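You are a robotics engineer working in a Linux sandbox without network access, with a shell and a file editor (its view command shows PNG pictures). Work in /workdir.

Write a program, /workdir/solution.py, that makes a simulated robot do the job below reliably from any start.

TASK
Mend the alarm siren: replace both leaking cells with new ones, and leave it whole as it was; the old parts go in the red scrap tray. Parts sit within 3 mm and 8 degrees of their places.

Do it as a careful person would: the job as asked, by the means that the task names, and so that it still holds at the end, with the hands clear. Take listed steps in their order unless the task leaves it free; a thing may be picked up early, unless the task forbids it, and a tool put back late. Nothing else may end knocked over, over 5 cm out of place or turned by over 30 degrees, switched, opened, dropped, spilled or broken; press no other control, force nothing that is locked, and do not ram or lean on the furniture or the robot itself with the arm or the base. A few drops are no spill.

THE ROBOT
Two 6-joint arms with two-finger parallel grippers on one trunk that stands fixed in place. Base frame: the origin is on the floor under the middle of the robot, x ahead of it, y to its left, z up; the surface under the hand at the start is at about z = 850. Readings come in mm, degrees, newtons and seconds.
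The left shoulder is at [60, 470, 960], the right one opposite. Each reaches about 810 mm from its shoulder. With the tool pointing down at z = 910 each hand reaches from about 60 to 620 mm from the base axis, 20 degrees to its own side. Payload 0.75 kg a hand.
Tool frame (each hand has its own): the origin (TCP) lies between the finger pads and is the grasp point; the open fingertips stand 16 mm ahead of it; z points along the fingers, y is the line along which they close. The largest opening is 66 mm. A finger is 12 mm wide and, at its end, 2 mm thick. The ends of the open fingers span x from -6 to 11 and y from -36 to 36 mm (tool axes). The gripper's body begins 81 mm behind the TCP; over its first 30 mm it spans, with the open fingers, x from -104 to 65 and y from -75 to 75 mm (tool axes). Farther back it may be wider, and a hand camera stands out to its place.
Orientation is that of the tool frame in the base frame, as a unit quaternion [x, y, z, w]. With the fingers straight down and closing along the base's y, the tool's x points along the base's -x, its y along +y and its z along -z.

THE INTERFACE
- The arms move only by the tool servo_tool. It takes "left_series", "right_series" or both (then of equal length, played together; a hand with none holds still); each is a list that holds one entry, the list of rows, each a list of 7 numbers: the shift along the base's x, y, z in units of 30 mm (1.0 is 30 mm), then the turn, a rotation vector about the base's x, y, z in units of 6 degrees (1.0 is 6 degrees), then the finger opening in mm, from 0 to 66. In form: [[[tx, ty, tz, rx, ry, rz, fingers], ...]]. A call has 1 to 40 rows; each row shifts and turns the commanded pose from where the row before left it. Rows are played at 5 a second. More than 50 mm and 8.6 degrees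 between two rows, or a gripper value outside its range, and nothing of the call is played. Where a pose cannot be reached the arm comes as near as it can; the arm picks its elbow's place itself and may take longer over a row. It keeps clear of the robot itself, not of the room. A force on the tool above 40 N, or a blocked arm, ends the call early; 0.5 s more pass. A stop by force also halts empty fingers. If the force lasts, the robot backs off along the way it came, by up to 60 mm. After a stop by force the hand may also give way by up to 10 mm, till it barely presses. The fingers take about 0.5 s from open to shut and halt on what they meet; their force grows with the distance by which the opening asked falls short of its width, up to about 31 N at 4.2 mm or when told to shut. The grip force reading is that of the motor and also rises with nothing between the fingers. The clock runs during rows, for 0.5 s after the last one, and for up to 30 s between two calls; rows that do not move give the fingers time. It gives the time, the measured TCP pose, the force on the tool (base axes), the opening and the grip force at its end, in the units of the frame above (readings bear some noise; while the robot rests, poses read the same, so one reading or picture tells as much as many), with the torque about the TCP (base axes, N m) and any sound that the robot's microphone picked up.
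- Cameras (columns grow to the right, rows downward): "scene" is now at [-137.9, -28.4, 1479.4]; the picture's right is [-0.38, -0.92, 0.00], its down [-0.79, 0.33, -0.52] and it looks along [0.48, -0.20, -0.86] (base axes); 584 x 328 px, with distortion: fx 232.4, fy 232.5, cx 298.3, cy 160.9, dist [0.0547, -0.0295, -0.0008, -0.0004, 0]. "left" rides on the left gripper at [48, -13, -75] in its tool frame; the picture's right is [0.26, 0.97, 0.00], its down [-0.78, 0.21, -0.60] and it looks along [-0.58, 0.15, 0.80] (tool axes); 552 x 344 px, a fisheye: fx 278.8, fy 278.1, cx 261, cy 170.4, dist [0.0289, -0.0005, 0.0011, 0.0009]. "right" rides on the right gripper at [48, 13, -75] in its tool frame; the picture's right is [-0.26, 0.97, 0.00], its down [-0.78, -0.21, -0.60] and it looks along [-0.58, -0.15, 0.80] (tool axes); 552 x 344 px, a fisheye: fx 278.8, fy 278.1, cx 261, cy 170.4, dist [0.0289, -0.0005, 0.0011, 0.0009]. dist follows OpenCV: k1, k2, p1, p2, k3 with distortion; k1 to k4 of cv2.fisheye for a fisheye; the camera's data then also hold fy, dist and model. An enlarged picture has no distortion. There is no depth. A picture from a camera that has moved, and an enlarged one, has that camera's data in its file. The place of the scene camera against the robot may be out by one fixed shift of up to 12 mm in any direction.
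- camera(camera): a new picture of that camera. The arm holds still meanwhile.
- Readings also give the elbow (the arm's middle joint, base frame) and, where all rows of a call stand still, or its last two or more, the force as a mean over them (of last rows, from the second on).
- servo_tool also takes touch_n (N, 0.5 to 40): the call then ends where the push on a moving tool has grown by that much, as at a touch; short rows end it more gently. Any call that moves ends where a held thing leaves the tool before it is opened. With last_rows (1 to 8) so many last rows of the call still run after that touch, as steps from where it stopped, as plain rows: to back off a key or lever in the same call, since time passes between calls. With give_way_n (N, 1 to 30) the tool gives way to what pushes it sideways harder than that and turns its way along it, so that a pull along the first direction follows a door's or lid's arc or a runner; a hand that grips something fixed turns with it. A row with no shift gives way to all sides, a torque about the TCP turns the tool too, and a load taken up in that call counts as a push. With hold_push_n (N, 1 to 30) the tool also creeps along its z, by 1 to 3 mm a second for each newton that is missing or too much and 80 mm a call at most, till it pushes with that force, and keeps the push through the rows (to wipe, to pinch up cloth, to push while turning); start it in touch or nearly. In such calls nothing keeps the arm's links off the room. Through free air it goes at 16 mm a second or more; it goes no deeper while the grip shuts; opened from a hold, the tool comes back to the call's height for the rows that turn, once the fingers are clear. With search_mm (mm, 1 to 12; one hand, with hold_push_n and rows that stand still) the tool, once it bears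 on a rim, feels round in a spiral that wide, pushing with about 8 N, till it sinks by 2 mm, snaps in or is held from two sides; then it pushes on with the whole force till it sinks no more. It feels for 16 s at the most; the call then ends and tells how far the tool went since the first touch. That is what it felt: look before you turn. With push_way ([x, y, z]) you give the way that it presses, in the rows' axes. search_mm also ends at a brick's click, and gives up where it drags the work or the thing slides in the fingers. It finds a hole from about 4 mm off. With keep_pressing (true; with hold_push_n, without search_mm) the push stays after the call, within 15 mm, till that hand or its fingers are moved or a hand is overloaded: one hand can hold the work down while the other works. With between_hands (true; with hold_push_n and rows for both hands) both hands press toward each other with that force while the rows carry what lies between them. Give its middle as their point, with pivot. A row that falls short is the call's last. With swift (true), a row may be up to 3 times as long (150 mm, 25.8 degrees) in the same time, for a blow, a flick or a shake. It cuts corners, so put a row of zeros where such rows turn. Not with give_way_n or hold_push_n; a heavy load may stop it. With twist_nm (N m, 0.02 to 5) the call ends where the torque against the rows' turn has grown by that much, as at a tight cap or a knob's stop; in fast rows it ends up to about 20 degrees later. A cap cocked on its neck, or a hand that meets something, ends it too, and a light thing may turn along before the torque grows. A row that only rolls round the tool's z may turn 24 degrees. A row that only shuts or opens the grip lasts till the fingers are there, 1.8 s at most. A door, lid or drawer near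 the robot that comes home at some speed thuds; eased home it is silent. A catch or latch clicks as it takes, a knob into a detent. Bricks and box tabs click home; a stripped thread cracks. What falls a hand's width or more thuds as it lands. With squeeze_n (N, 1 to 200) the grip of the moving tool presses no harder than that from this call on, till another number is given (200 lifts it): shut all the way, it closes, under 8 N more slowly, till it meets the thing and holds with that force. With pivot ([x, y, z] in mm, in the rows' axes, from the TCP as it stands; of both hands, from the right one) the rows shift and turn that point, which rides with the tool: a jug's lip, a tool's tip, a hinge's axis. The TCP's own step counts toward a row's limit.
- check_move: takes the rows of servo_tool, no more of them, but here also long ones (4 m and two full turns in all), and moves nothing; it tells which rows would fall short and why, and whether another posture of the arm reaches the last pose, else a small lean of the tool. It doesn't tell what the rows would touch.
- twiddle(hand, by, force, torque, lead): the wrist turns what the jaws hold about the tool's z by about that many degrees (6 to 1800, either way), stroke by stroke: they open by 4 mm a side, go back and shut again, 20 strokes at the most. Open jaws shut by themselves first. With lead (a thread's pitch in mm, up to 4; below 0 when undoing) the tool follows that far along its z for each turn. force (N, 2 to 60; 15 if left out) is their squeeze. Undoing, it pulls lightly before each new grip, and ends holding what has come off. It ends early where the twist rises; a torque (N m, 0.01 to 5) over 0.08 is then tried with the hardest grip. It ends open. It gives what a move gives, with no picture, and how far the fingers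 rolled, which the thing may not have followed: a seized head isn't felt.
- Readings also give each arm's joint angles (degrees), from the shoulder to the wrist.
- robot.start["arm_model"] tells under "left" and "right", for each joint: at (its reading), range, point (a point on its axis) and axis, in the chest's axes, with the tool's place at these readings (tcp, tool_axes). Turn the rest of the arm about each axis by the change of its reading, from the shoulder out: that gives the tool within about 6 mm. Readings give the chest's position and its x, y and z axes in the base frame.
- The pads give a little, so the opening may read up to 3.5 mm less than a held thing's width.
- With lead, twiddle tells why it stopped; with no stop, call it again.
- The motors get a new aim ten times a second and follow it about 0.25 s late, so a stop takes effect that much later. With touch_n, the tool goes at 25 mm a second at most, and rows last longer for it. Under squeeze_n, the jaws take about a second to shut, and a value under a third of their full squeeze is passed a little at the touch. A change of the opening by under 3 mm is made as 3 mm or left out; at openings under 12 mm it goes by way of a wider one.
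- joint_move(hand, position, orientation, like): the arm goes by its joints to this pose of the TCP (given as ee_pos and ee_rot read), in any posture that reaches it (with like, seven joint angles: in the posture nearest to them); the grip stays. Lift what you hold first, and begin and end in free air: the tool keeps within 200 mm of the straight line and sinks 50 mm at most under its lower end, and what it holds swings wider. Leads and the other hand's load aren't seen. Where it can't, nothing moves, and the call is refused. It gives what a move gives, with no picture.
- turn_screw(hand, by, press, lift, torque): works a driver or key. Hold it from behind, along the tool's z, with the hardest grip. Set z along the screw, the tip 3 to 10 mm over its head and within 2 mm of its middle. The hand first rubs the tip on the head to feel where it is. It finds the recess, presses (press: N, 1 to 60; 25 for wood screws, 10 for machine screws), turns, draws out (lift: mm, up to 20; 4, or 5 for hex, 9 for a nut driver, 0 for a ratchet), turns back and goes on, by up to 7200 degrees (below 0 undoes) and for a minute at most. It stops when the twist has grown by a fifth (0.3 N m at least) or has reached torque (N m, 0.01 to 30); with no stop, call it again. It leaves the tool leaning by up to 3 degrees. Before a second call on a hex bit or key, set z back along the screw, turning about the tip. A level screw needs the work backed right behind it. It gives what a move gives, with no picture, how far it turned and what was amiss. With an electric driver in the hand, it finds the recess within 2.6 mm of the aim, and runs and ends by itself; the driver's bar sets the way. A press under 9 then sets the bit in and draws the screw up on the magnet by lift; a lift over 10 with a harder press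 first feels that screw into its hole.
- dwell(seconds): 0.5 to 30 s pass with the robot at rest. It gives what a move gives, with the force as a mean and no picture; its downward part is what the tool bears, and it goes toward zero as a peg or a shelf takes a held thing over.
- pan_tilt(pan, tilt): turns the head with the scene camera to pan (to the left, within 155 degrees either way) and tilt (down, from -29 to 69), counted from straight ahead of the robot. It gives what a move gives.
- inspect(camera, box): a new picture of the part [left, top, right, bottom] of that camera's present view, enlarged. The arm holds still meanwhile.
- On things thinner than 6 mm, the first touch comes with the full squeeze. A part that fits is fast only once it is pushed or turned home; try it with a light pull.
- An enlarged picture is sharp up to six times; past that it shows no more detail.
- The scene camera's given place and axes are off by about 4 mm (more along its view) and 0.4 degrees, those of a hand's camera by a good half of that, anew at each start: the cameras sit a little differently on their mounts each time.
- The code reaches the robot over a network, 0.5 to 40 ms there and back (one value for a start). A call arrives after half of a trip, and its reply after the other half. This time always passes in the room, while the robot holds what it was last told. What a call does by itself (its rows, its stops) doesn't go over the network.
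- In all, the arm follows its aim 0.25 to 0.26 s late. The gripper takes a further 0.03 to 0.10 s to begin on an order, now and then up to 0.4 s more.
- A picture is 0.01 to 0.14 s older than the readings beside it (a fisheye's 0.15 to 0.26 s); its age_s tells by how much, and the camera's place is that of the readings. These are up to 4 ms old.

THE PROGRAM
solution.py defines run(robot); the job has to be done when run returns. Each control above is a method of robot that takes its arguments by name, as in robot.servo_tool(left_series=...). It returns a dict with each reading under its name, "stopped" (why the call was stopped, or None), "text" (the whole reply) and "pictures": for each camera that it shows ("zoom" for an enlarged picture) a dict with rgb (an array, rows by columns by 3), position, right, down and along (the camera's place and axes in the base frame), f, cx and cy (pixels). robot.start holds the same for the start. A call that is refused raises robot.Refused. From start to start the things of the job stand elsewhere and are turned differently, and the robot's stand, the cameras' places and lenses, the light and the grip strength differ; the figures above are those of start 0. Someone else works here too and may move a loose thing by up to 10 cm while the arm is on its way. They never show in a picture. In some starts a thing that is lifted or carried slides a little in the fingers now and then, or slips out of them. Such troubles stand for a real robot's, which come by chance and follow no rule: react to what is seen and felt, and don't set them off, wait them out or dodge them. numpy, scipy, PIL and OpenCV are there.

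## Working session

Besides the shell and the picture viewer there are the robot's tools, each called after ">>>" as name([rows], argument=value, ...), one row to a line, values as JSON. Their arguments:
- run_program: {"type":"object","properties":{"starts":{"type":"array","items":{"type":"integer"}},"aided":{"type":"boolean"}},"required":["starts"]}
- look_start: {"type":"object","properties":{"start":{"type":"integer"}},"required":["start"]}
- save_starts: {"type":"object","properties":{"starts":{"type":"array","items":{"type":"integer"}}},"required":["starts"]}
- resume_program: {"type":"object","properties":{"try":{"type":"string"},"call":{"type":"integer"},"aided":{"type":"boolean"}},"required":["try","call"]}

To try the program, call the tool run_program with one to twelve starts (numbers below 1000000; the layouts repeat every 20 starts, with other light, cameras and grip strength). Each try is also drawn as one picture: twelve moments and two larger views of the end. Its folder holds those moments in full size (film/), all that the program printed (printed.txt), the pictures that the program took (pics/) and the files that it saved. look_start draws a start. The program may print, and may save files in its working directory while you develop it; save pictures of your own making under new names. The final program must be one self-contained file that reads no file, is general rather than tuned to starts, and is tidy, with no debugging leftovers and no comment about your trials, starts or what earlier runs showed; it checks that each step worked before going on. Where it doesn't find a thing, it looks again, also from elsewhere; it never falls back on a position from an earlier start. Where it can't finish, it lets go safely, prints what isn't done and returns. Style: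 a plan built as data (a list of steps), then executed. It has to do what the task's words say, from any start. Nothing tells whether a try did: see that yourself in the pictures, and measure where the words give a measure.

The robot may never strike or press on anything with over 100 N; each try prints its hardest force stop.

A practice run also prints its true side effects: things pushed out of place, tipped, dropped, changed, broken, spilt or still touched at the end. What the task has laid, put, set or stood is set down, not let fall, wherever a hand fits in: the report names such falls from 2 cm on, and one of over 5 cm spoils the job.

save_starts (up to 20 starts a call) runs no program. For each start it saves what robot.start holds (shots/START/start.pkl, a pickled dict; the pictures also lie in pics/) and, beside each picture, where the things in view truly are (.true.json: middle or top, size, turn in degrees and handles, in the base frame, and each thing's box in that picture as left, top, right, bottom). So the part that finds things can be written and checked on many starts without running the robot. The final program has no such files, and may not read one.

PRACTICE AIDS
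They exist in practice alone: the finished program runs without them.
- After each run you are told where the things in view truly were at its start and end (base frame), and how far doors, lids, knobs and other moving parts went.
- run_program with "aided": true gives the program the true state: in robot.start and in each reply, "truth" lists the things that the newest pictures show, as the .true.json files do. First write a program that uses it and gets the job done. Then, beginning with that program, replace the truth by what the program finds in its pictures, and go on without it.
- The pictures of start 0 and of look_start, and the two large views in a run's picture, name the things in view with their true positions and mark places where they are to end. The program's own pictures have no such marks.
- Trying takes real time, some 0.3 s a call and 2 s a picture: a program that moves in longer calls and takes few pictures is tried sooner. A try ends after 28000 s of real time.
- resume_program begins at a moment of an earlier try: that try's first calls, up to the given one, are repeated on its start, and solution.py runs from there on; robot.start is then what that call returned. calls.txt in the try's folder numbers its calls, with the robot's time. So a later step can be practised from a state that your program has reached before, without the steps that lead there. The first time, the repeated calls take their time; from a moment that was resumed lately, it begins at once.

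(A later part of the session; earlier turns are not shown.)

```bash
cd /workdir && cat src/p3_job.py
```

```text
# ---------------------------------------------------------------- the bench

TABLE = 850
SLOTS = {"rear": shift(18, 14, 17), "front": shift(18, -14, 17)}
TRAY_FLOOR = 4


def within(pose, other, bounds, margin=0):
    """Whether a pose's origin lies over a box in another frame."""
    x, y, _ = apply(inverse(other), pose[:3, 3])
    return (bounds[0] - margin < x < bounds[1] + margin
            and bounds[2] - margin < y < bounds[3] + margin)


class Bench:
    """Where the things are, as the cameras show them."""

    def __init__(self, robot):
        self.robot = robot
        self.board = self.box = self.view = None
        self.tray = self.cover = self.siren = None
        self.open, self.old, self.new = False, [], []

    def find_board(self):
        """Turn the head until the blue board is in view, and choose the part to enlarge."""
        for pan in (0, 35, -35, 70, -70):
            self.robot.pan_tilt(pan=pan, tilt=55)
            view = View(self.robot.camera(camera="scene")["pictures"]["scene"])
            ahead = turn(z=pan) @ shift(380, 0, TABLE + 8) @ turn(z=-90)
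            score, board = search(view, BOARD, ahead, (300, 200), 85, cell=5)[0]
            if score > 0.3:
                pixels = view.project(board, corners(BOARD.bounds, 45))
                size = view.rgb.shape[1::-1]
                box = np.clip([pixels.min(0), pixels.max(0)], 0, size)
                self.board, self.box = board, [int(value) for value in box.flat]
                return
        raise Trouble("the kit board is not in sight")

    def look(self):
        self.view = View(self.robot.inspect(camera="scene", box=self.box)["pictures"]["zoom"])
        return self.view

    def survey(self):
        """Forget the loose things and take stock with the head camera."""
        self.tray, self.cover, self.open, self.old, self.new = None, None, False, [], []
        guess = search(self.look(), BOARD, self.board, (50, 50), 10, cell=4)[0][1]
        board, agreement = fit(self.view, guess, BOARD.edges, (10, 10, 10, 0.01, 0.01, 3),
                               (18, 12, 8, 5, 3))
        if agreement < 0.4:
            self.board = None
            raise Trouble("the kit board is not clearly seen")
        self.board = board
        self.recognise(copy.deepcopy(self.view))

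    def find(self, view, shape, height, count=1):
        """The things of a shape that a picture shows at about that height, best first."""
        for score, guess in search(view, shape, self.board @ shift(z=height), (270, 135),
                                   count=count):
            pose = refine(view, shape, guess, 5, flat=True) if score > 0.4 else None
            if pose is not None:
                yield pose

    def recognise(self, view):
        """Add the things in a picture to those already found."""
        if self.tray is None:
            self.tray = next(self.find(view, TRAY, 0), None)
        if self.cover is None:
            self.recognise_siren(view)
        for shape, cells in ((OLD_CELL, self.old), (NEW_CELL, self.new)):
            seated = [self.siren @ slot for slot in SLOTS.values()
                      if self.open and likeness(view, self.siren @ slot, shape) > 0.35]
            for pose in seated + list(self.find(view, shape, 11, count=5)):
                if len(cells) < 2 and all(apart(pose, other)[0] > 12 for other in cells):
                    cells.append(pose)
                    view.hide(pose, corners(shape.bounds))

    def recognise_siren(self, view):
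        parked = next(self.find(view, COVER, COVER.rest), None)
        raised = next(self.find(view, COVER, 0), None)
        if parked is None or raised is None:
            return
        view.hide(parked, corners(COVER.bounds, 3))
        base = next(self.find(view, BASE, 0), None)
        rim = [parked @ shift(x, y) for x in range(-60, 61, 20) for y in (-24, 24)]
        self.open = base is not None and not any(within(p, base, COVER.bounds) for p in rim)
        self.cover = parked if self.open else raised
        if base is not None:
            self.siren = base

    def in_tray(self, cell):
        return within(cell, self.tray, TRAY.bounds, -5)

    def slot_of(self, cell):
        for name, slot in SLOTS.items():
            if self.open and apart(cell, self.siren @ slot)[0] < 6:
                return name
        return None

    def tray_places(self, cell):
        """Poses for a cell on the tray's floor, away from any cell that lies there."""
        others = [other for other in self.old if self.in_tray(other)]
        spots = [self.tray @ shift(0, y, TRAY_FLOOR + OLD_CELL.rest) for y in (25, -25)]
        spot = max(spots, key=lambda p: sum(apart(p, other)[0] for other in others))
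        places = [spot @ turn(z=angle + flip) for angle in (0, 30, -30) for flip in (0, 180)]
        return sorted(places, key=lambda place: apart(place, cell)[1])

    def free_places(self, shape, near, moving):
        """Bare places on the board with room for a thing and the fingers, best first.

        They lie close to the pose near and are turned as little from it as may be.
        The thing at the pose moving does not count as being in the way.
        """
        grid = np.stack(np.meshgrid(np.arange(-260, 261, 2), np.arange(-94, 95, 2), [0]), -1)
        grid, view = grid[:, :, 0], copy.deepcopy(self.view)
        taken = np.zeros(grid.shape[:2], np.uint8)
        things = [(BASE, self.siren), (COVER, self.cover), (TRAY, self.tray)]
        for thing, pose in things + [(OLD_CELL, cell) for cell in self.old + self.new]:
            view.hide(pose, corners(thing.bounds, 4))
            if pose is not moving:
                local = apply(inverse(pose) @ self.board, grid)[..., :2]
                taken |= ((local > thing.bounds[0:4:2]) & (local < thing.bounds[1:4:2])).all(-1)
        stain = sample(view.clear * ~view.masks[BLUE], view.project(self.board, grid)) > 0.5
        stain &= (abs(grid[..., :2]) < (254, 89)).all(-1)
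        taken |= cv2.morphologyEx(stain.astype(np.uint8), cv2.MORPH_OPEN, np.ones((2, 2)))
        around = np.stack(np.meshgrid(*[np.arange(-84, 85, 2)] * 2, [0]), -1)[:, :, 0]
        inner = (abs(grid[..., :2]) < (220, 71)).all(-1)
        near, places = inverse(self.board) @ near, []
        for swing in range(-150, 181, 30):
            rotation = turn(z=heading(near) + swing)
            room = (abs(apply(inverse(rotation), around)[..., :2]) < shape.grip.room).all(-1)
            spots = grid[inner & (cv2.dilate(taken, room.astype(np.uint8)) == 0)]
            while len(spots):
                x, y, _ = spots[np.linalg.norm(spots - near[:3, 3], axis=1).argmin()]
                place = shift(x, y, shape.rest) @ rotation
                places.append((apart(place, near) @ (1, 2), self.board @ place))
                spots = spots[np.hypot(spots[:, 0] - x, spots[:, 1] - y) > 40]
        return [place for _, place in sorted(places, key=lambda item: item[0])]


# ---------------------------------------------------------------- the job

CARRY = 40          # the underside of a carried thing, above the board
BLOCK = (-76, 0, 7)
BODY = (-104, 65, -75, 75, -111, -81)
RESTS = {"left": tool_at((-260, 0, 240), 20, 180), "right": tool_at((170, 0, 240), 20)}


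class Job:
    def __init__(self, robot):
        self.bench = Bench(robot)
        self.left, self.right = self.hands = Hand(robot, "left"), Hand(robot, "right")
        self.latched, self.fitted, self.rounds = True, set(), 0

    # What is done

    def cameras_are_known(self):
        return all(hand.mount is not None for hand in self.hands)

    def cover_is_off(self):
        return self.bench.open or self.siren_is_closed()

    def cells_are_scrapped(self, count):
        return sum(map(self.bench.in_tray, self.bench.old)) >= count

    def cell_is_fitted(self, slot):
        return slot in self.fitted

    def siren_is_closed(self):
        return self.latched and len(self.fitted) == len(SLOTS)

    # The steps

    def calibrate_cameras(self):
        for hand, across in ((self.left, 100), (self.right, 0)):
            if hand.mount is None:
                aside = shift(across, 30 * (self.rounds % 3))
                hand.move(self.bench.board @ aside @ RESTS[hand.side])
                hand.calibrate()

    def take_cover_off(self):
        bench = self.bench
        fast = all(apart(bench.cover, bench.siren) < 10)
        places = bench.free_places(COVER, bench.siren, bench.cover)
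        hand, hold, place = self.choose(COVER, bench.cover, places, fast)
        self.pick(hand, COVER, bench.cover, hold, fast)
        self.carry(hand, place)
        self.lay(hand, place)

    def scrap_cell(self, _count):
        """Bring a leaking cell to the tray, or to where the other hand can take it on."""
        bench = self.bench
        cell = min((cell for cell in bench.old if not bench.in_tray(cell)),
                   key=lambda cell: bench.slot_of(cell) is not None)
        middle = shift(0, 0, TABLE) @ turn(z=heading(bench.board))
        places = bench.tray_places(cell) + bench.free_places(OLD_CELL, middle, cell)
        fast = bench.slot_of(cell) is not None
        hand, hold, place = self.choose(OLD_CELL, cell, places, fast)
        self.pick(hand, OLD_CELL, cell, hold, fast)
        self.carry(hand, place)
        if bench.in_tray(place):
            view = hand.look()
            view.hide(hand.held, corners(OLD_CELL.bounds, 4))
            hand.anchor(sight(view, TRAY, bench.tray, span=30), bench.tray)
        self.lay(hand, place)

    def fit_cell(self, slot):
        """Press a new cell into a slot, or lay it where a hand can take it to do so."""
        bench = self.bench
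        seat = bench.siren @ SLOTS[slot]
        cell = min((cell for cell in bench.new if bench.slot_of(cell) not in self.fitted),
                   key=lambda cell: apart(cell, seat)[0])
        fast = bench.slot_of(cell) is not None
        places = [seat] + bench.free_places(NEW_CELL, seat, cell)
        hand, hold, place = self.choose(NEW_CELL, cell, places, fast)
        self.pick(hand, NEW_CELL, cell, hold, fast)
        if place is not seat:
            self.carry(hand, place)
            self.lay(hand, place)
            return
        self.carry(hand, seat, back=18)
        self.align(hand, BASE, bench.siren, span=30)
        hand.settle(shift(z=20) @ seat @ inverse(hand.load_pose))
        self.align(hand, BASE, bench.siren)
        self.press_home(hand, seat, 16, 20)
        self.fitted.add(slot)

    def put_cover_on(self):
        """Press the cover on. It hides the siren from the hand, which so takes its aim first."""
        bench = self.bench
        places = [bench.siren] + bench.free_places(COVER, bench.siren, bench.cover)
        hand, hold, place = self.choose(COVER, bench.cover, places, False)
        if place is bench.siren:
            hand.opening = COVER.grip.opening
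            self.approach(hand, BASE, bench.siren, hold, known=True)
        self.pick(hand, COVER, bench.cover, hold, False)
        if place is not bench.siren:
            self.carry(hand, place)
            self.lay(hand, place)
            return
        side = np.sign(apply(inverse(bench.siren), hand.pose[:3, 3])[1])
        self.carry(hand, bench.siren @ shift(y=70 * side))
        view = self.gauge(hand)
        if apart(sight(view, BASE, bench.siren, doubt=8), bench.siren)[0] > 5:
            raise Trouble("the siren has moved")
        self.carry(hand, bench.siren)
        self.gauge(hand)
        self.press_home(hand, bench.siren, 16, COVER.grip.opening)
        self.latched = True

    # Handling

    def allows(self, hand, tool):
        """Whether a hand can work at a pose, with its body short of the leaflet beside the board."""
        body = apply(inverse(self.bench.board) @ tool, corners(BODY))
        return (body[:, 0].max() < BOARD.bounds[1] + 22
                and hand.reaches(tool) and hand.reaches(shift(z=70) @ tool))

    def roles(self):
        """The hand on the side of the siren's block, which holds it, and the one that pulls."""
        return self.hands if heading(self.bench.siren) < 0 else self.hands[::-1]

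    def choose(self, shape, pose, places, fast):
        """A hand and its hold on a thing that also serve for the first place possible."""
        options = [(hand, tool_at(shape.grip.tips, lean, flip), lean)
                   for hand in self.hands for lean in (20, 8) for flip in (0, 180)]
        if fast:
            options = [(self.roles()[1], tool_at(shape.grip.tips, 20), 20)]
        options = [(hand, hold, lean) for hand, hold, lean in options
                   if self.allows(hand, pose @ hold)]
        for place in places:
            def stretch(option):
                hand, hold, lean = option
                wrists = [apply(end @ hold, (0, 0, -100)) for end in (pose, place)]
                return -lean, np.linalg.norm(wrists - hand.chain.shoulder, axis=1).max()
            for hand, hold, _ in sorted(options, key=stretch):
                if self.allows(hand, place @ hold):
                    return hand, hold, place
        raise Trouble(f"no hand can bring the {shape.name} to its place")

    def gauge(self, hand):
        """Look; measure how the hand holds its load, and blank that out of the picture."""
        view = hand.look()
        if hand.load:
            hand.load_pose = inverse(hand.pose) @ sight(view, hand.load, hand.held, doubt=8)
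            view.hide(hand.held, corners(hand.load.bounds, 1))
        return view

    def align(self, hand, shape, known, span=0):
        hand.anchor(sight(self.gauge(hand), shape, known, span), known)

    def approach(self, hand, shape, pose, hold, known):
        """Come down over a hold on a thing, looking twice; gives the thing's pose.

        A known thing corrects the hand's pose instead of its own.
        """
        hand.rise(self.bench.board[2, 3] + 80)
        hand.move(shift(z=76) @ pose @ frame(hold[:3, :3]) @ shift(12, 0, -TIP))
        for span in (45 if known else 26, 0):
            if known:
                self.align(hand, shape, pose, span)
            else:
                pose = sight(hand.look(), shape, pose, span)
                pose = pose if shape is COVER else levelled(pose)
            hand.settle(shift(z=24) @ pose @ hold, 1.5)
        return pose

    def steady(self, hand, shape, pose):
        """Grip the siren's block and bear down on it."""
        hold = self.bench.siren @ tool_at(BLOCK, 30, 180)
        hand.opening = 50
        self.approach(hand, shape, pose, inverse(pose) @ shift(z=10) @ hold, known=True)
        hand.settle(hold, 2)
        hand.shut(28, "siren")
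        hand.move(hand.pose, push=-8)

    def pick(self, hand, shape, pose, hold, fast):
        """Take a thing up; one that is fast in the siren is pulled while the other hand holds."""
        bench, holder = self.bench, self.roles()[0]
        hand.opening = shape.grip.opening
        if fast:
            mark, known = (BASE, bench.siren) if bench.open else (COVER, bench.cover)
            self.steady(holder, mark, known)
            self.approach(hand, mark, known, inverse(known) @ pose @ hold, known=True)
        else:
            pose = self.approach(hand, shape, pose, hold, known=False)
        hand.settle(shift(z=14) @ pose @ hold)
        for height in (9, 4, 0):
            hand.move(shift(z=height) @ pose @ hold)
        hand.shut(shape.grip.width, shape.name)
        load_pose = inverse(hand.pose) @ pose
        if fast:
            self.pull(hand, shape)
        if shape is COVER:
            self.latched = False
        hand.load, hand.load_pose = shape, load_pose
        self.lift(hand)
        if fast:
            self.withdraw(holder)
        self.gauge(hand)

    def pull(self, hand, shape):
        start = hand.pose
        for force in range(4, 33, 2):
            hand.move(shift(z=1) @ start, push=force)
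            if hand.pose[2, 3] - start[2, 3] > 3:
                return
        raise Trouble(f"the {shape.name} does not come loose")

    def raised(self, hand, place):
        """The tool's pose with its load at carrying height over a place."""
        lift = self.bench.board[2, 3] + CARRY - place[2, 3] - hand.load.bounds[4]
        return shift(z=lift) @ place @ inverse(hand.load_pose)

    def lift(self, hand):
        hand.rise(self.raised(hand, hand.held)[2, 3])

    def carry(self, hand, place, back=0):
        """Bring the load over a place, or short of it on the camera's side for a better view."""
        self.lift(hand)
        goal = self.raised(hand, place)
        hand.travel(levelled(goal) @ shift(x=back) @ inverse(levelled(goal)) @ goal)

    def lay(self, hand, place):
        goal = place @ inverse(hand.load_pose)
        hand.settle(shift(z=14) @ goal, 2)
        hand.move(shift(z=-1) @ goal, pace=4, push=-2)
        self.release(hand, hand.load.grip.opening)

    def press_home(self, hand, seat, height, opening):
        """Lower the load onto its seat and press harder and harder until it snaps in."""
        shape, goal = hand.load, seat @ inverse(hand.load_pose)
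        hand.settle(shift(z=height) @ goal, 0.7)
        for share in (0.75, 0.5):
            hand.move(shift(z=height * share) @ goal)
        hand.heard = ""
        hand.move(goal, pace=3, push=0)
        for force in range(3, 31, 3):
            hand.move(goal, push=-force)
            if "snap" in hand.heard:
                break
        miss = apart(hand.held, seat)
        self.release(hand, opening)
        if "snap" not in hand.heard or any(miss > (5, 5)):
            raise Trouble(f"the {shape.name} did not snap in")

    def release(self, hand, opening):
        hand.move(hand.pose, push=0)
        hand.open(opening)
        hand.rise(self.bench.board[2, 3] + 80)

    def withdraw(self, hand):
        """Set down whatever a hand still holds, and take the hand to its rest."""
        bench = self.bench
        if hand.load and hand.gap > hand.width - 3:
            bench.look()
            for place in bench.free_places(hand.load, levelled(hand.held), None):
                if self.allows(hand, place @ inverse(hand.load_pose)):
                    self.carry(hand, place)
                    self.lay(hand, place)
                    break
        hand.load = None
        if hand.opening == 0:
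            self.release(hand, min(hand.gap + 11, 66))
        hand.rise(bench.board[2, 3] + 80)
        rest = bench.board @ RESTS[hand.side]
        if apart(hand.pose, rest)[0] > 25:
            hand.move(rest, pace=35)

    def take_stock(self):
        """Clear the hands away and find all things, with the hands' cameras too if need be."""
        bench = self.bench
        if bench.board is None:
            bench.find_board()
            for hand in self.hands:
                hand.rise(TABLE + 300)
                x, y, _ = (bench.board @ RESTS[hand.side])[:3, 3]
                hand.move(frame(hand.pose[:3, :3], (x, y, TABLE + 300)), pace=35)
        for hand in self.hands[::-1]:
            self.withdraw(hand)
        bench.survey()
        for hand, x, flip in ((self.right, 120, 0), (self.left, -160, 180),
                              (self.right, 0, 0), (self.left, -50, 180)):
            lookout = bench.board @ tool_at((x, 0, 130), 20, flip)
            if self.lacking() and hand.mount is not None and self.allows(hand, lookout):
                hand.opening = 66
                hand.move(lookout)
                bench.recognise(hand.look())
                self.withdraw(hand)
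        if self.lacking() and self.cameras_are_known():
            raise Trouble(f"cannot find the {self.lacking()}")
        if bench.open:
            self.latched = False
            self.fitted &= {bench.slot_of(cell) for cell in bench.new}
        elif self.latched:
            bench.siren = bench.cover.copy()

    def lacking(self):
        bench = self.bench
        old, new = (2, 2) if bench.open else (2 * bool(self.fitted), 2 - len(self.fitted))
        for shape, missing in ((TRAY, bench.tray is None), (COVER, bench.cover is None),
                               (OLD_CELL, len(bench.old) < old), (NEW_CELL, len(bench.new) < new)):
            if missing:
                return shape.name
        return None


# ---------------------------------------------------------------- the plan

Step = namedtuple("Step", "name action is_done arguments", defaults=[()])

PLAN = [
    Step("calibrate the hand cameras", Job.calibrate_cameras, Job.cameras_are_known),
    Step("take the cover off", Job.take_cover_off, Job.cover_is_off),
    Step("scrap the first leaking cell", Job.scrap_cell, Job.cells_are_scrapped, (1,)),
    Step("scrap the second leaking cell", Job.scrap_cell, Job.cells_are_scrapped, (2,)),
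    Step("fit the rear new cell", Job.fit_cell, Job.cell_is_fitted, ("rear",)),
    Step("fit the front new cell", Job.fit_cell, Job.cell_is_fitted, ("front",)),
    Step("put the cover on", Job.put_cover_on, Job.siren_is_closed),
]
ROUNDS = 16


def run(robot):
    """Look, then work on the first step that is not done, until all are."""
    job, remaining = Job(robot), PLAN
    for job.rounds in range(1, ROUNDS + 1):
        try:
            job.take_stock()
            remaining = list(itertools.dropwhile(
                lambda step: step.is_done(job, *step.arguments), PLAN))
            if not remaining:
                print("The siren is mended and the leaking cells are in the tray.")
                return
            if job.rounds < ROUNDS:
                print("Step:", remaining[0].name)
                remaining[0].action(job, *remaining[0].arguments)
        except (Trouble, robot.Refused) as trouble:
            print("Trouble:", trouble)
    print("Not done:", "; ".join(step.name for step in remaining))
```

```bash
cd /workdir && cat src/dev.py mk.sh dv.py t3.py tr.py u3.py; ls runs; ls runs/015_start3* | head -30
```

```text
# ======================= dev hooks
import pickle,time,builtins,traceback
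np.set_printoptions(precision=2,suppress=True,linewidth=200)
LOG=dict(views=[],moves=[],fits=[],text=[])
NOW=[0]
def pp(p): return None if p is None else np.r_[p[:3,3],Rotation.from_matrix(p[:3,:3]).as_euler('xyz',degrees=True)].round(1).tolist()
def dbg(*a): LOG['text'].append(f"{NOW[0]:6.1f} v{len(LOG['views'])-1:<3} "+' '.join(map(str,a)))
class Enough(Exception): pass
TR=[0]
def print(*a):
    dbg('##',*a)
    if a[0]!='Step:': builtins.print(round(NOW[0]),*a)
    TR[0]+=a[0]=='Trouble:'
    if TR[0]>=4: raise Enough
_vi=View.__init__
def _vinit(s,pic):
    _vi(s,pic); s.n=len(LOG['views']); LOG['views'].append(dict(pic=pic,t=NOW[0]))
View.__init__=_vinit
_look=Hand.look
def _lk(s,*a,**k):
    v=_look(s,*a,**k); LOG['views'][v.n].update(side=s.side,read=s.read,pose=s.pose,cam=v.pose,gap=s.gap,load=s.load and (s.load.name,s.load_pose),mount=s.mount); return v
Hand.look=_lk
_fit=fit
def fit(view,guess,model,spread,reaches):
    p,q=_fit(view,guess,model,spread,reaches); LOG['fits'].append(dict(n=view.n,guess=guess,pose=p,q=q,edges=model(view.eye(p)).astype(np.float32),cam=view.pose,clear=np.packbits(view.clear>.5),spread=spread,reaches=reaches)); return p,q
_sight=sight
def sight(view,shape,expected,*a,**k):
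    try: p=_sight(view,shape,expected,*a,**k)
    except Trouble: dbg(' sight FAILED',shape.name,a,round(LOG['fits'][-1]['q'],2)); raise
    LOG['fits'][-1].update(shape=shape.name,expected=expected)
    dbg(' sight',shape.name,a,round(LOG['fits'][-1]['q'],2),pp(inverse(expected)@p)); return p
_note=Hand.note
def _nt(s,r):
    _note(s,r); s.reply=r; NOW[0]=r['time']
    for row in r['text'].splitlines():
        if 'heard' in row or 'short' in row: dbg('   !',row[:150])
Hand.note=_nt
_mv=Hand.move
def _move(s,goal,*a,**k):
    b=s.angles; sag=s.sag.copy(); aim0=s.aim; p0=s.pose
    try: _mv(s,goal,*a,**k)
    finally:
        LOG['moves'].append(dict(side=s.side,t=s.reply['time'],goal=goal,p0=p0,pose=s.pose,before=b,aim0=aim0,aim=s.aim,angles=s.angles,sag=sag,push=k.get('push'),force=force(s),want=s.chain.solve(displaced(goal,-s.error),s.angles),gap=s.gap))
        B=JOB[0].bench.board
        dbg('    mv',s.side[0],'tips',apply(inverse(B)@goal,(0,0,TIP)).round(1),'miss',(difference(s.pose,goal).reshape(2,3)@B[:3,:3]).ravel().round(1),'push',k.get('push'),'F',force(s).round(1),'gap',s.gap)
Hand.move=_move
def force(h): return np.array(h.reply.get(h.side+'_mean force') or h.reply[h.side+'_wrist_force'])
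JOB=[None]
def _after(cls,name,f):
    g=getattr(cls,name)
    def w(s,*a,**k):
        try: return g(s,*a,**k)
        finally: f(s,*a,**k)
    setattr(cls,name,w)
_after(Job,'__init__',lambda s,r:JOB.__setitem__(0,s))
_after(Hand,'anchor',lambda s,*a:dbg('  error',s.side,s.error))
_after(Hand,'shut',lambda s,*a:dbg('  shut',s.side,s.gap,s.reply[s.side+'_grip_force']))
_after(Hand,'calibrate',lambda s:dbg('  mount',s.side,pp(s.mount),[round(float(f['q']),2) for f in LOG['fits'][-2:]]))
def _st(b,v):
    r=lambda p:None if p is None else [round(x) for x in (*(inverse(b.board)@p)[:2,3],heading(inverse(b.board)@p))]
    dbg(' bench',pp(b.board)[:3],'open',b.open,'siren',r(b.siren),'cover',r(b.cover),'tray',r(b.tray),'old',[r(c) for c in b.old],'new',[r(c) for c in b.new])
_after(Bench,'recognise',_st)
_run=run
def run(robot):
    try: _run(robot)
    except Enough: pass
    finally:
        pickle.dump(LOG,open('log.pkl','wb')); open('dbg.txt','w').write('\n'.join(LOG['text'])+'\n')
#!/bin/sh
cd /workdir
if [ "$1" = final ]; then cat src/p1_vision.py src/p2_hand.py src/p3_job.py > solution.py; else cat src/p1_vision.py src/p2_hand.py src/p3_job.py src/dev.py > solution.py; fi
python -c "import ast;ast.parse(open('solution.py').read())" && wc -l solution.py
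"""offline helpers"""
import pickle,cv2,numpy as np,time,glob,json
np.set_printoptions(precision=2,suppress=True,linewidth=200)
exec(open('/workdir/src/p1_vision.py').read())
from ana import grid,plot
def load(run):
    d=glob.glob(f'/workdir/runs/{run}*')[0]; return pickle.load(open(d+'/log.pkl','rb'))
def draw(view,items,s=1,gamma=.75,text=None):
    im=(255*(view.rgb[:,:,::-1]/255.)**gamma).astype(np.uint8)
    im[view.clear<.5]=im[view.clear<.5]*.7+(40,0,40)
    im=cv2.resize(im,None,fx=s,fy=s,interpolation=cv2.INTER_CUBIC)
    for pose,model in items:
        E=model(view.eye(pose)); f,n,ok,vis=match_edges(view,pose,E,3); uv=view.project(pose,E[:,:3]); good=ok&(abs(((uv-f)*n).sum(1))<1.5)
        for u,g,v in zip(uv,good,vis):
            if v: cv2.circle(im,tuple(((u+.5)*s*16-8).astype(int)),16,(0,255,0) if g else (255,0,255),-1,cv2.LINE_AA,4)
    if text: cv2.putText(im,text,(3,14),0,.45,(0,255,255),1)
    return im
def show(ims,cols,scale=1,f='/tmp/m.png'): cv2.imwrite(f,grid(ims,cols,scale))
def pp(p): return np.r_[p[:3,3],Rotation.from_matrix(p[:3,:3]).as_euler('xyz',degrees=True)].round(1).tolist()
from scipy.optimize import least_squares
def bundle(views,poses,model,p,fixed=(),reaches=(8,6,4,3,3),free=True,verbose=True):
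    """model(p,eye)->edges with a count that does not depend on small changes of p"""
    names=[k for k in p if k not in fixed]; n=len(names)
    for reach in reaches:
        D=[]
        for v,P in zip(views,poses):
            e=v.eye(P); E,keep=model(p,e); dE=[(model({**p,k:p[k]+1e-5},e)[0][:,:3]-E[:,:3])/1e-5 if len(model({**p,k:p[k]+1e-5},e)[0])==len(E) else (E[:,:3]-model({**p,k:p[k]-1e-5},e)[0][:,:3])/1e-5 for k in names]
            f,nr,ok,vis=match_edges(v,P,E,reach); ok&=keep; D.append((E[ok,:3],np.array(dE)[:,ok],f[ok],nr[ok]))
        def res(x):
            out=[x[:n]*.3,x[n:]*(.05 if free else 100)]
            for i,(v,P) in enumerate(zip(views,poses)):
                E,dE,f,nr=D[i]; b=x[n+6*i:][:6]
                out.append(((v.project(P@frame(spin(b[3:]),b[:3]),E+np.tensordot(x[:n],dE,1))-f)*nr).sum(1))
            return np.concatenate(out)
        s=least_squares(res,np.zeros(n+6*len(views)),loss='cauchy',f_scale=max(.4,reach/5),max_nfev=20,x_scale='jac')
        for k,d in zip(names,s.x): p[k]+=d
        poses[:]=[P@frame(spin(s.x[n+6*i:][3:6]),s.x[n+6*i:][:3]) for i,P in enumerate(poses)]
    if verbose: print('med',np.median(abs(s.fun)).round(3),{k:round(float(v),2) for k,v in p.items()})
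def moved_edges(E,pose):
    E=E.copy(); E[:,:3]=apply(pose,E[:,:3]); E[:,3:6]=E[:,3:6]@pose[:3,:3].T; E[:,6:9]=E[:,6:9]@pose[:3,:3].T; return E
from dv import *
import sys
def views(L,ks=None):
    out=[]
    for n,l in enumerate(L['views']):
        if ks is not None and n not in ks: continue
        v=View(l['pic'])
        if 'cam' in l: v.pose=l['cam']
        fs=[f for f in L['fits'] if f['n']==n]
        if fs: v.pose=fs[-1]['cam']; v.clear=np.unpackbits(fs[-1]['clear'])[:v.clear.size].reshape(v.clear.shape).astype(np.float32)
        out.append((v,fs,l))
    return out
if __name__=='__main__':
    L=load(sys.argv[1]); print(len(L['views']))
    ks=[k%len(L['views']) for k in eval(sys.argv[2])]; V=dict(zip(sorted(ks),views(L,ks)))
    show([draw(V[k][0],[(f['pose'],lambda e,f=f:f['edges']) for f in V[k][1]],text=f"{k} {V[k][2].get('side','')} {[round(float(f['q']),2) for f in V[k][1]]}") for k in ks],int(sys.argv[3]),float(sys.argv[4]))
"""show the pictures of failed sightings: tr.py RUN..."""
from dv import *
import t3,sys,re,os
ims=[]
for d in sorted(sum((glob.glob(f'runs/{r}*') for r in sys.argv[1:]),[])):
    T=open(d+'/dbg.txt').read().splitlines(); ks=[int(re.search(r' v(\d+)',l).group(1)) for l in T if 'FAILED' in l]
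    if not ks: continue
    L=pickle.load(open(d+'/log.pkl','rb'))
    for k in ks:
        (v,fs,l),=t3.views(L,[k])
        ims.append(draw(v,[(f['pose'],lambda e,f=f:f['edges']) for f in fs],text=f"{os.path.basename(d)} {k} {[round(float(f['q']),2) for f in fs]}"))
show(ims[:12],4,.75)
from dv import *
exec(open('/workdir/src/p2_hand.py').read()); exec(open('/workdir/src/p3_job.py').read())
L=load('012')
class Rb:
    def __init__(s,pic,start): s.pic=pic; s.start=start
    def inspect(s,**k): return dict(pictures=dict(zoom=s.pic))
    def pan_tilt(s,**k): pass
    def camera(s,**k): return s.start
for n in range(20):
    st=pickle.load(open(f'shots/{n}/start.pkl','rb')); b=Bench(Rb(None,st)); 
    try: b.find_board(); print(n,pp(b.board),b.box,round(search(View(st['pictures']['scene']),BOARD,b.board,(10,10),5,cell=5)[0][0],2))
    except Trouble as e: print(n,e)
st=pickle.load(open(f'shots/0/start.pkl','rb'))
for n in(5,22,46):
    j=Job(Rb(L['views'][n]['pic'],st)); b=j.bench; b.find_board(); t=time.time(); b.survey()
    r=lambda p:None if p is None else [round(x) for x in (*(inverse(b.board)@p)[:2,3],heading(inverse(b.board)@p))]
    print(' bench',pp(b.board)[:3],'open',b.open,'siren',r(b.siren),'cover',r(b.cover),'tray',r(b.tray),'old',[r(c) for c in b.old],'new',[r(c) for c in b.new],time.time()-t)
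    if n==5:
        b.siren=b.cover.copy()
        t=time.time(); P=b.free_places(COVER,b.siren,b.cover); print([r(p) for p in P[:8]],len(P),time.time()-t)
        h,hold,pl=j.choose(COVER,b.cover,P,True); print(h.side,pp(hold),r(pl),time.time()-t)
        cell=b.siren@SLOTS['rear']; P=b.tray_places()+b.free_places(OLD_CELL,shift(0,0,TABLE)@turn(z=heading(b.board)),cell); print([r(p) for p in P[:12]],len(P))
        h,hold,pl=j.choose(OLD_CELL,cell,P,True); print(h.side,pp(hold),r(pl),time.time()-t)
        h,hold,pl=j.choose(OLD_CELL,pl,P,False); print(h.side,pp(hold),r(pl),time.time()-t)
        h,hold,pl=j.choose(NEW_CELL,b.new[0],[cell],False); print(h.side,pp(hold),r(pl),time.time()-t)
    else:
        W=b.board@shift(*{22:(-9,-4.1),46:(-4.4,-3.2)}[n]); print([[round(float(likeness(b.view,W@s,sh)),2) for s in SLOTS.values()] for sh in(OLD_CELL,NEW_CELL)])
for hand,flip,P in((j.left,180,[(-36,-74,7),(-196,-15,11),(-196,-15,81),(-260,0,240),(-86,-8,7),(50,-74,7)]),(j.right,0,[(-36,-74,7),(170,0,240),(125,-32,12),(-10,-8,17)])):
  for p in P:
    g=b.board@tool_at(p,20,flip); c=hand.chain; roll=heading(c.tool)%360-heading(g)%360
    print(hand.side,p,c.solve(g,c.home+(0,0,0,0,0,roll)),c.reaches(g))
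print(c.limits)
002_start0
003_start0
004_start0
005_start0
006_start0
007_start0
008_start0
009_start0
010_start0
011_start0
012_start0
013_start0
014_start0
015_start1
015_start13
015_start3
015_start9
calls.txt
dbg.txt
film
film.png
log.pkl
pics
printed.txt
solution.py
```

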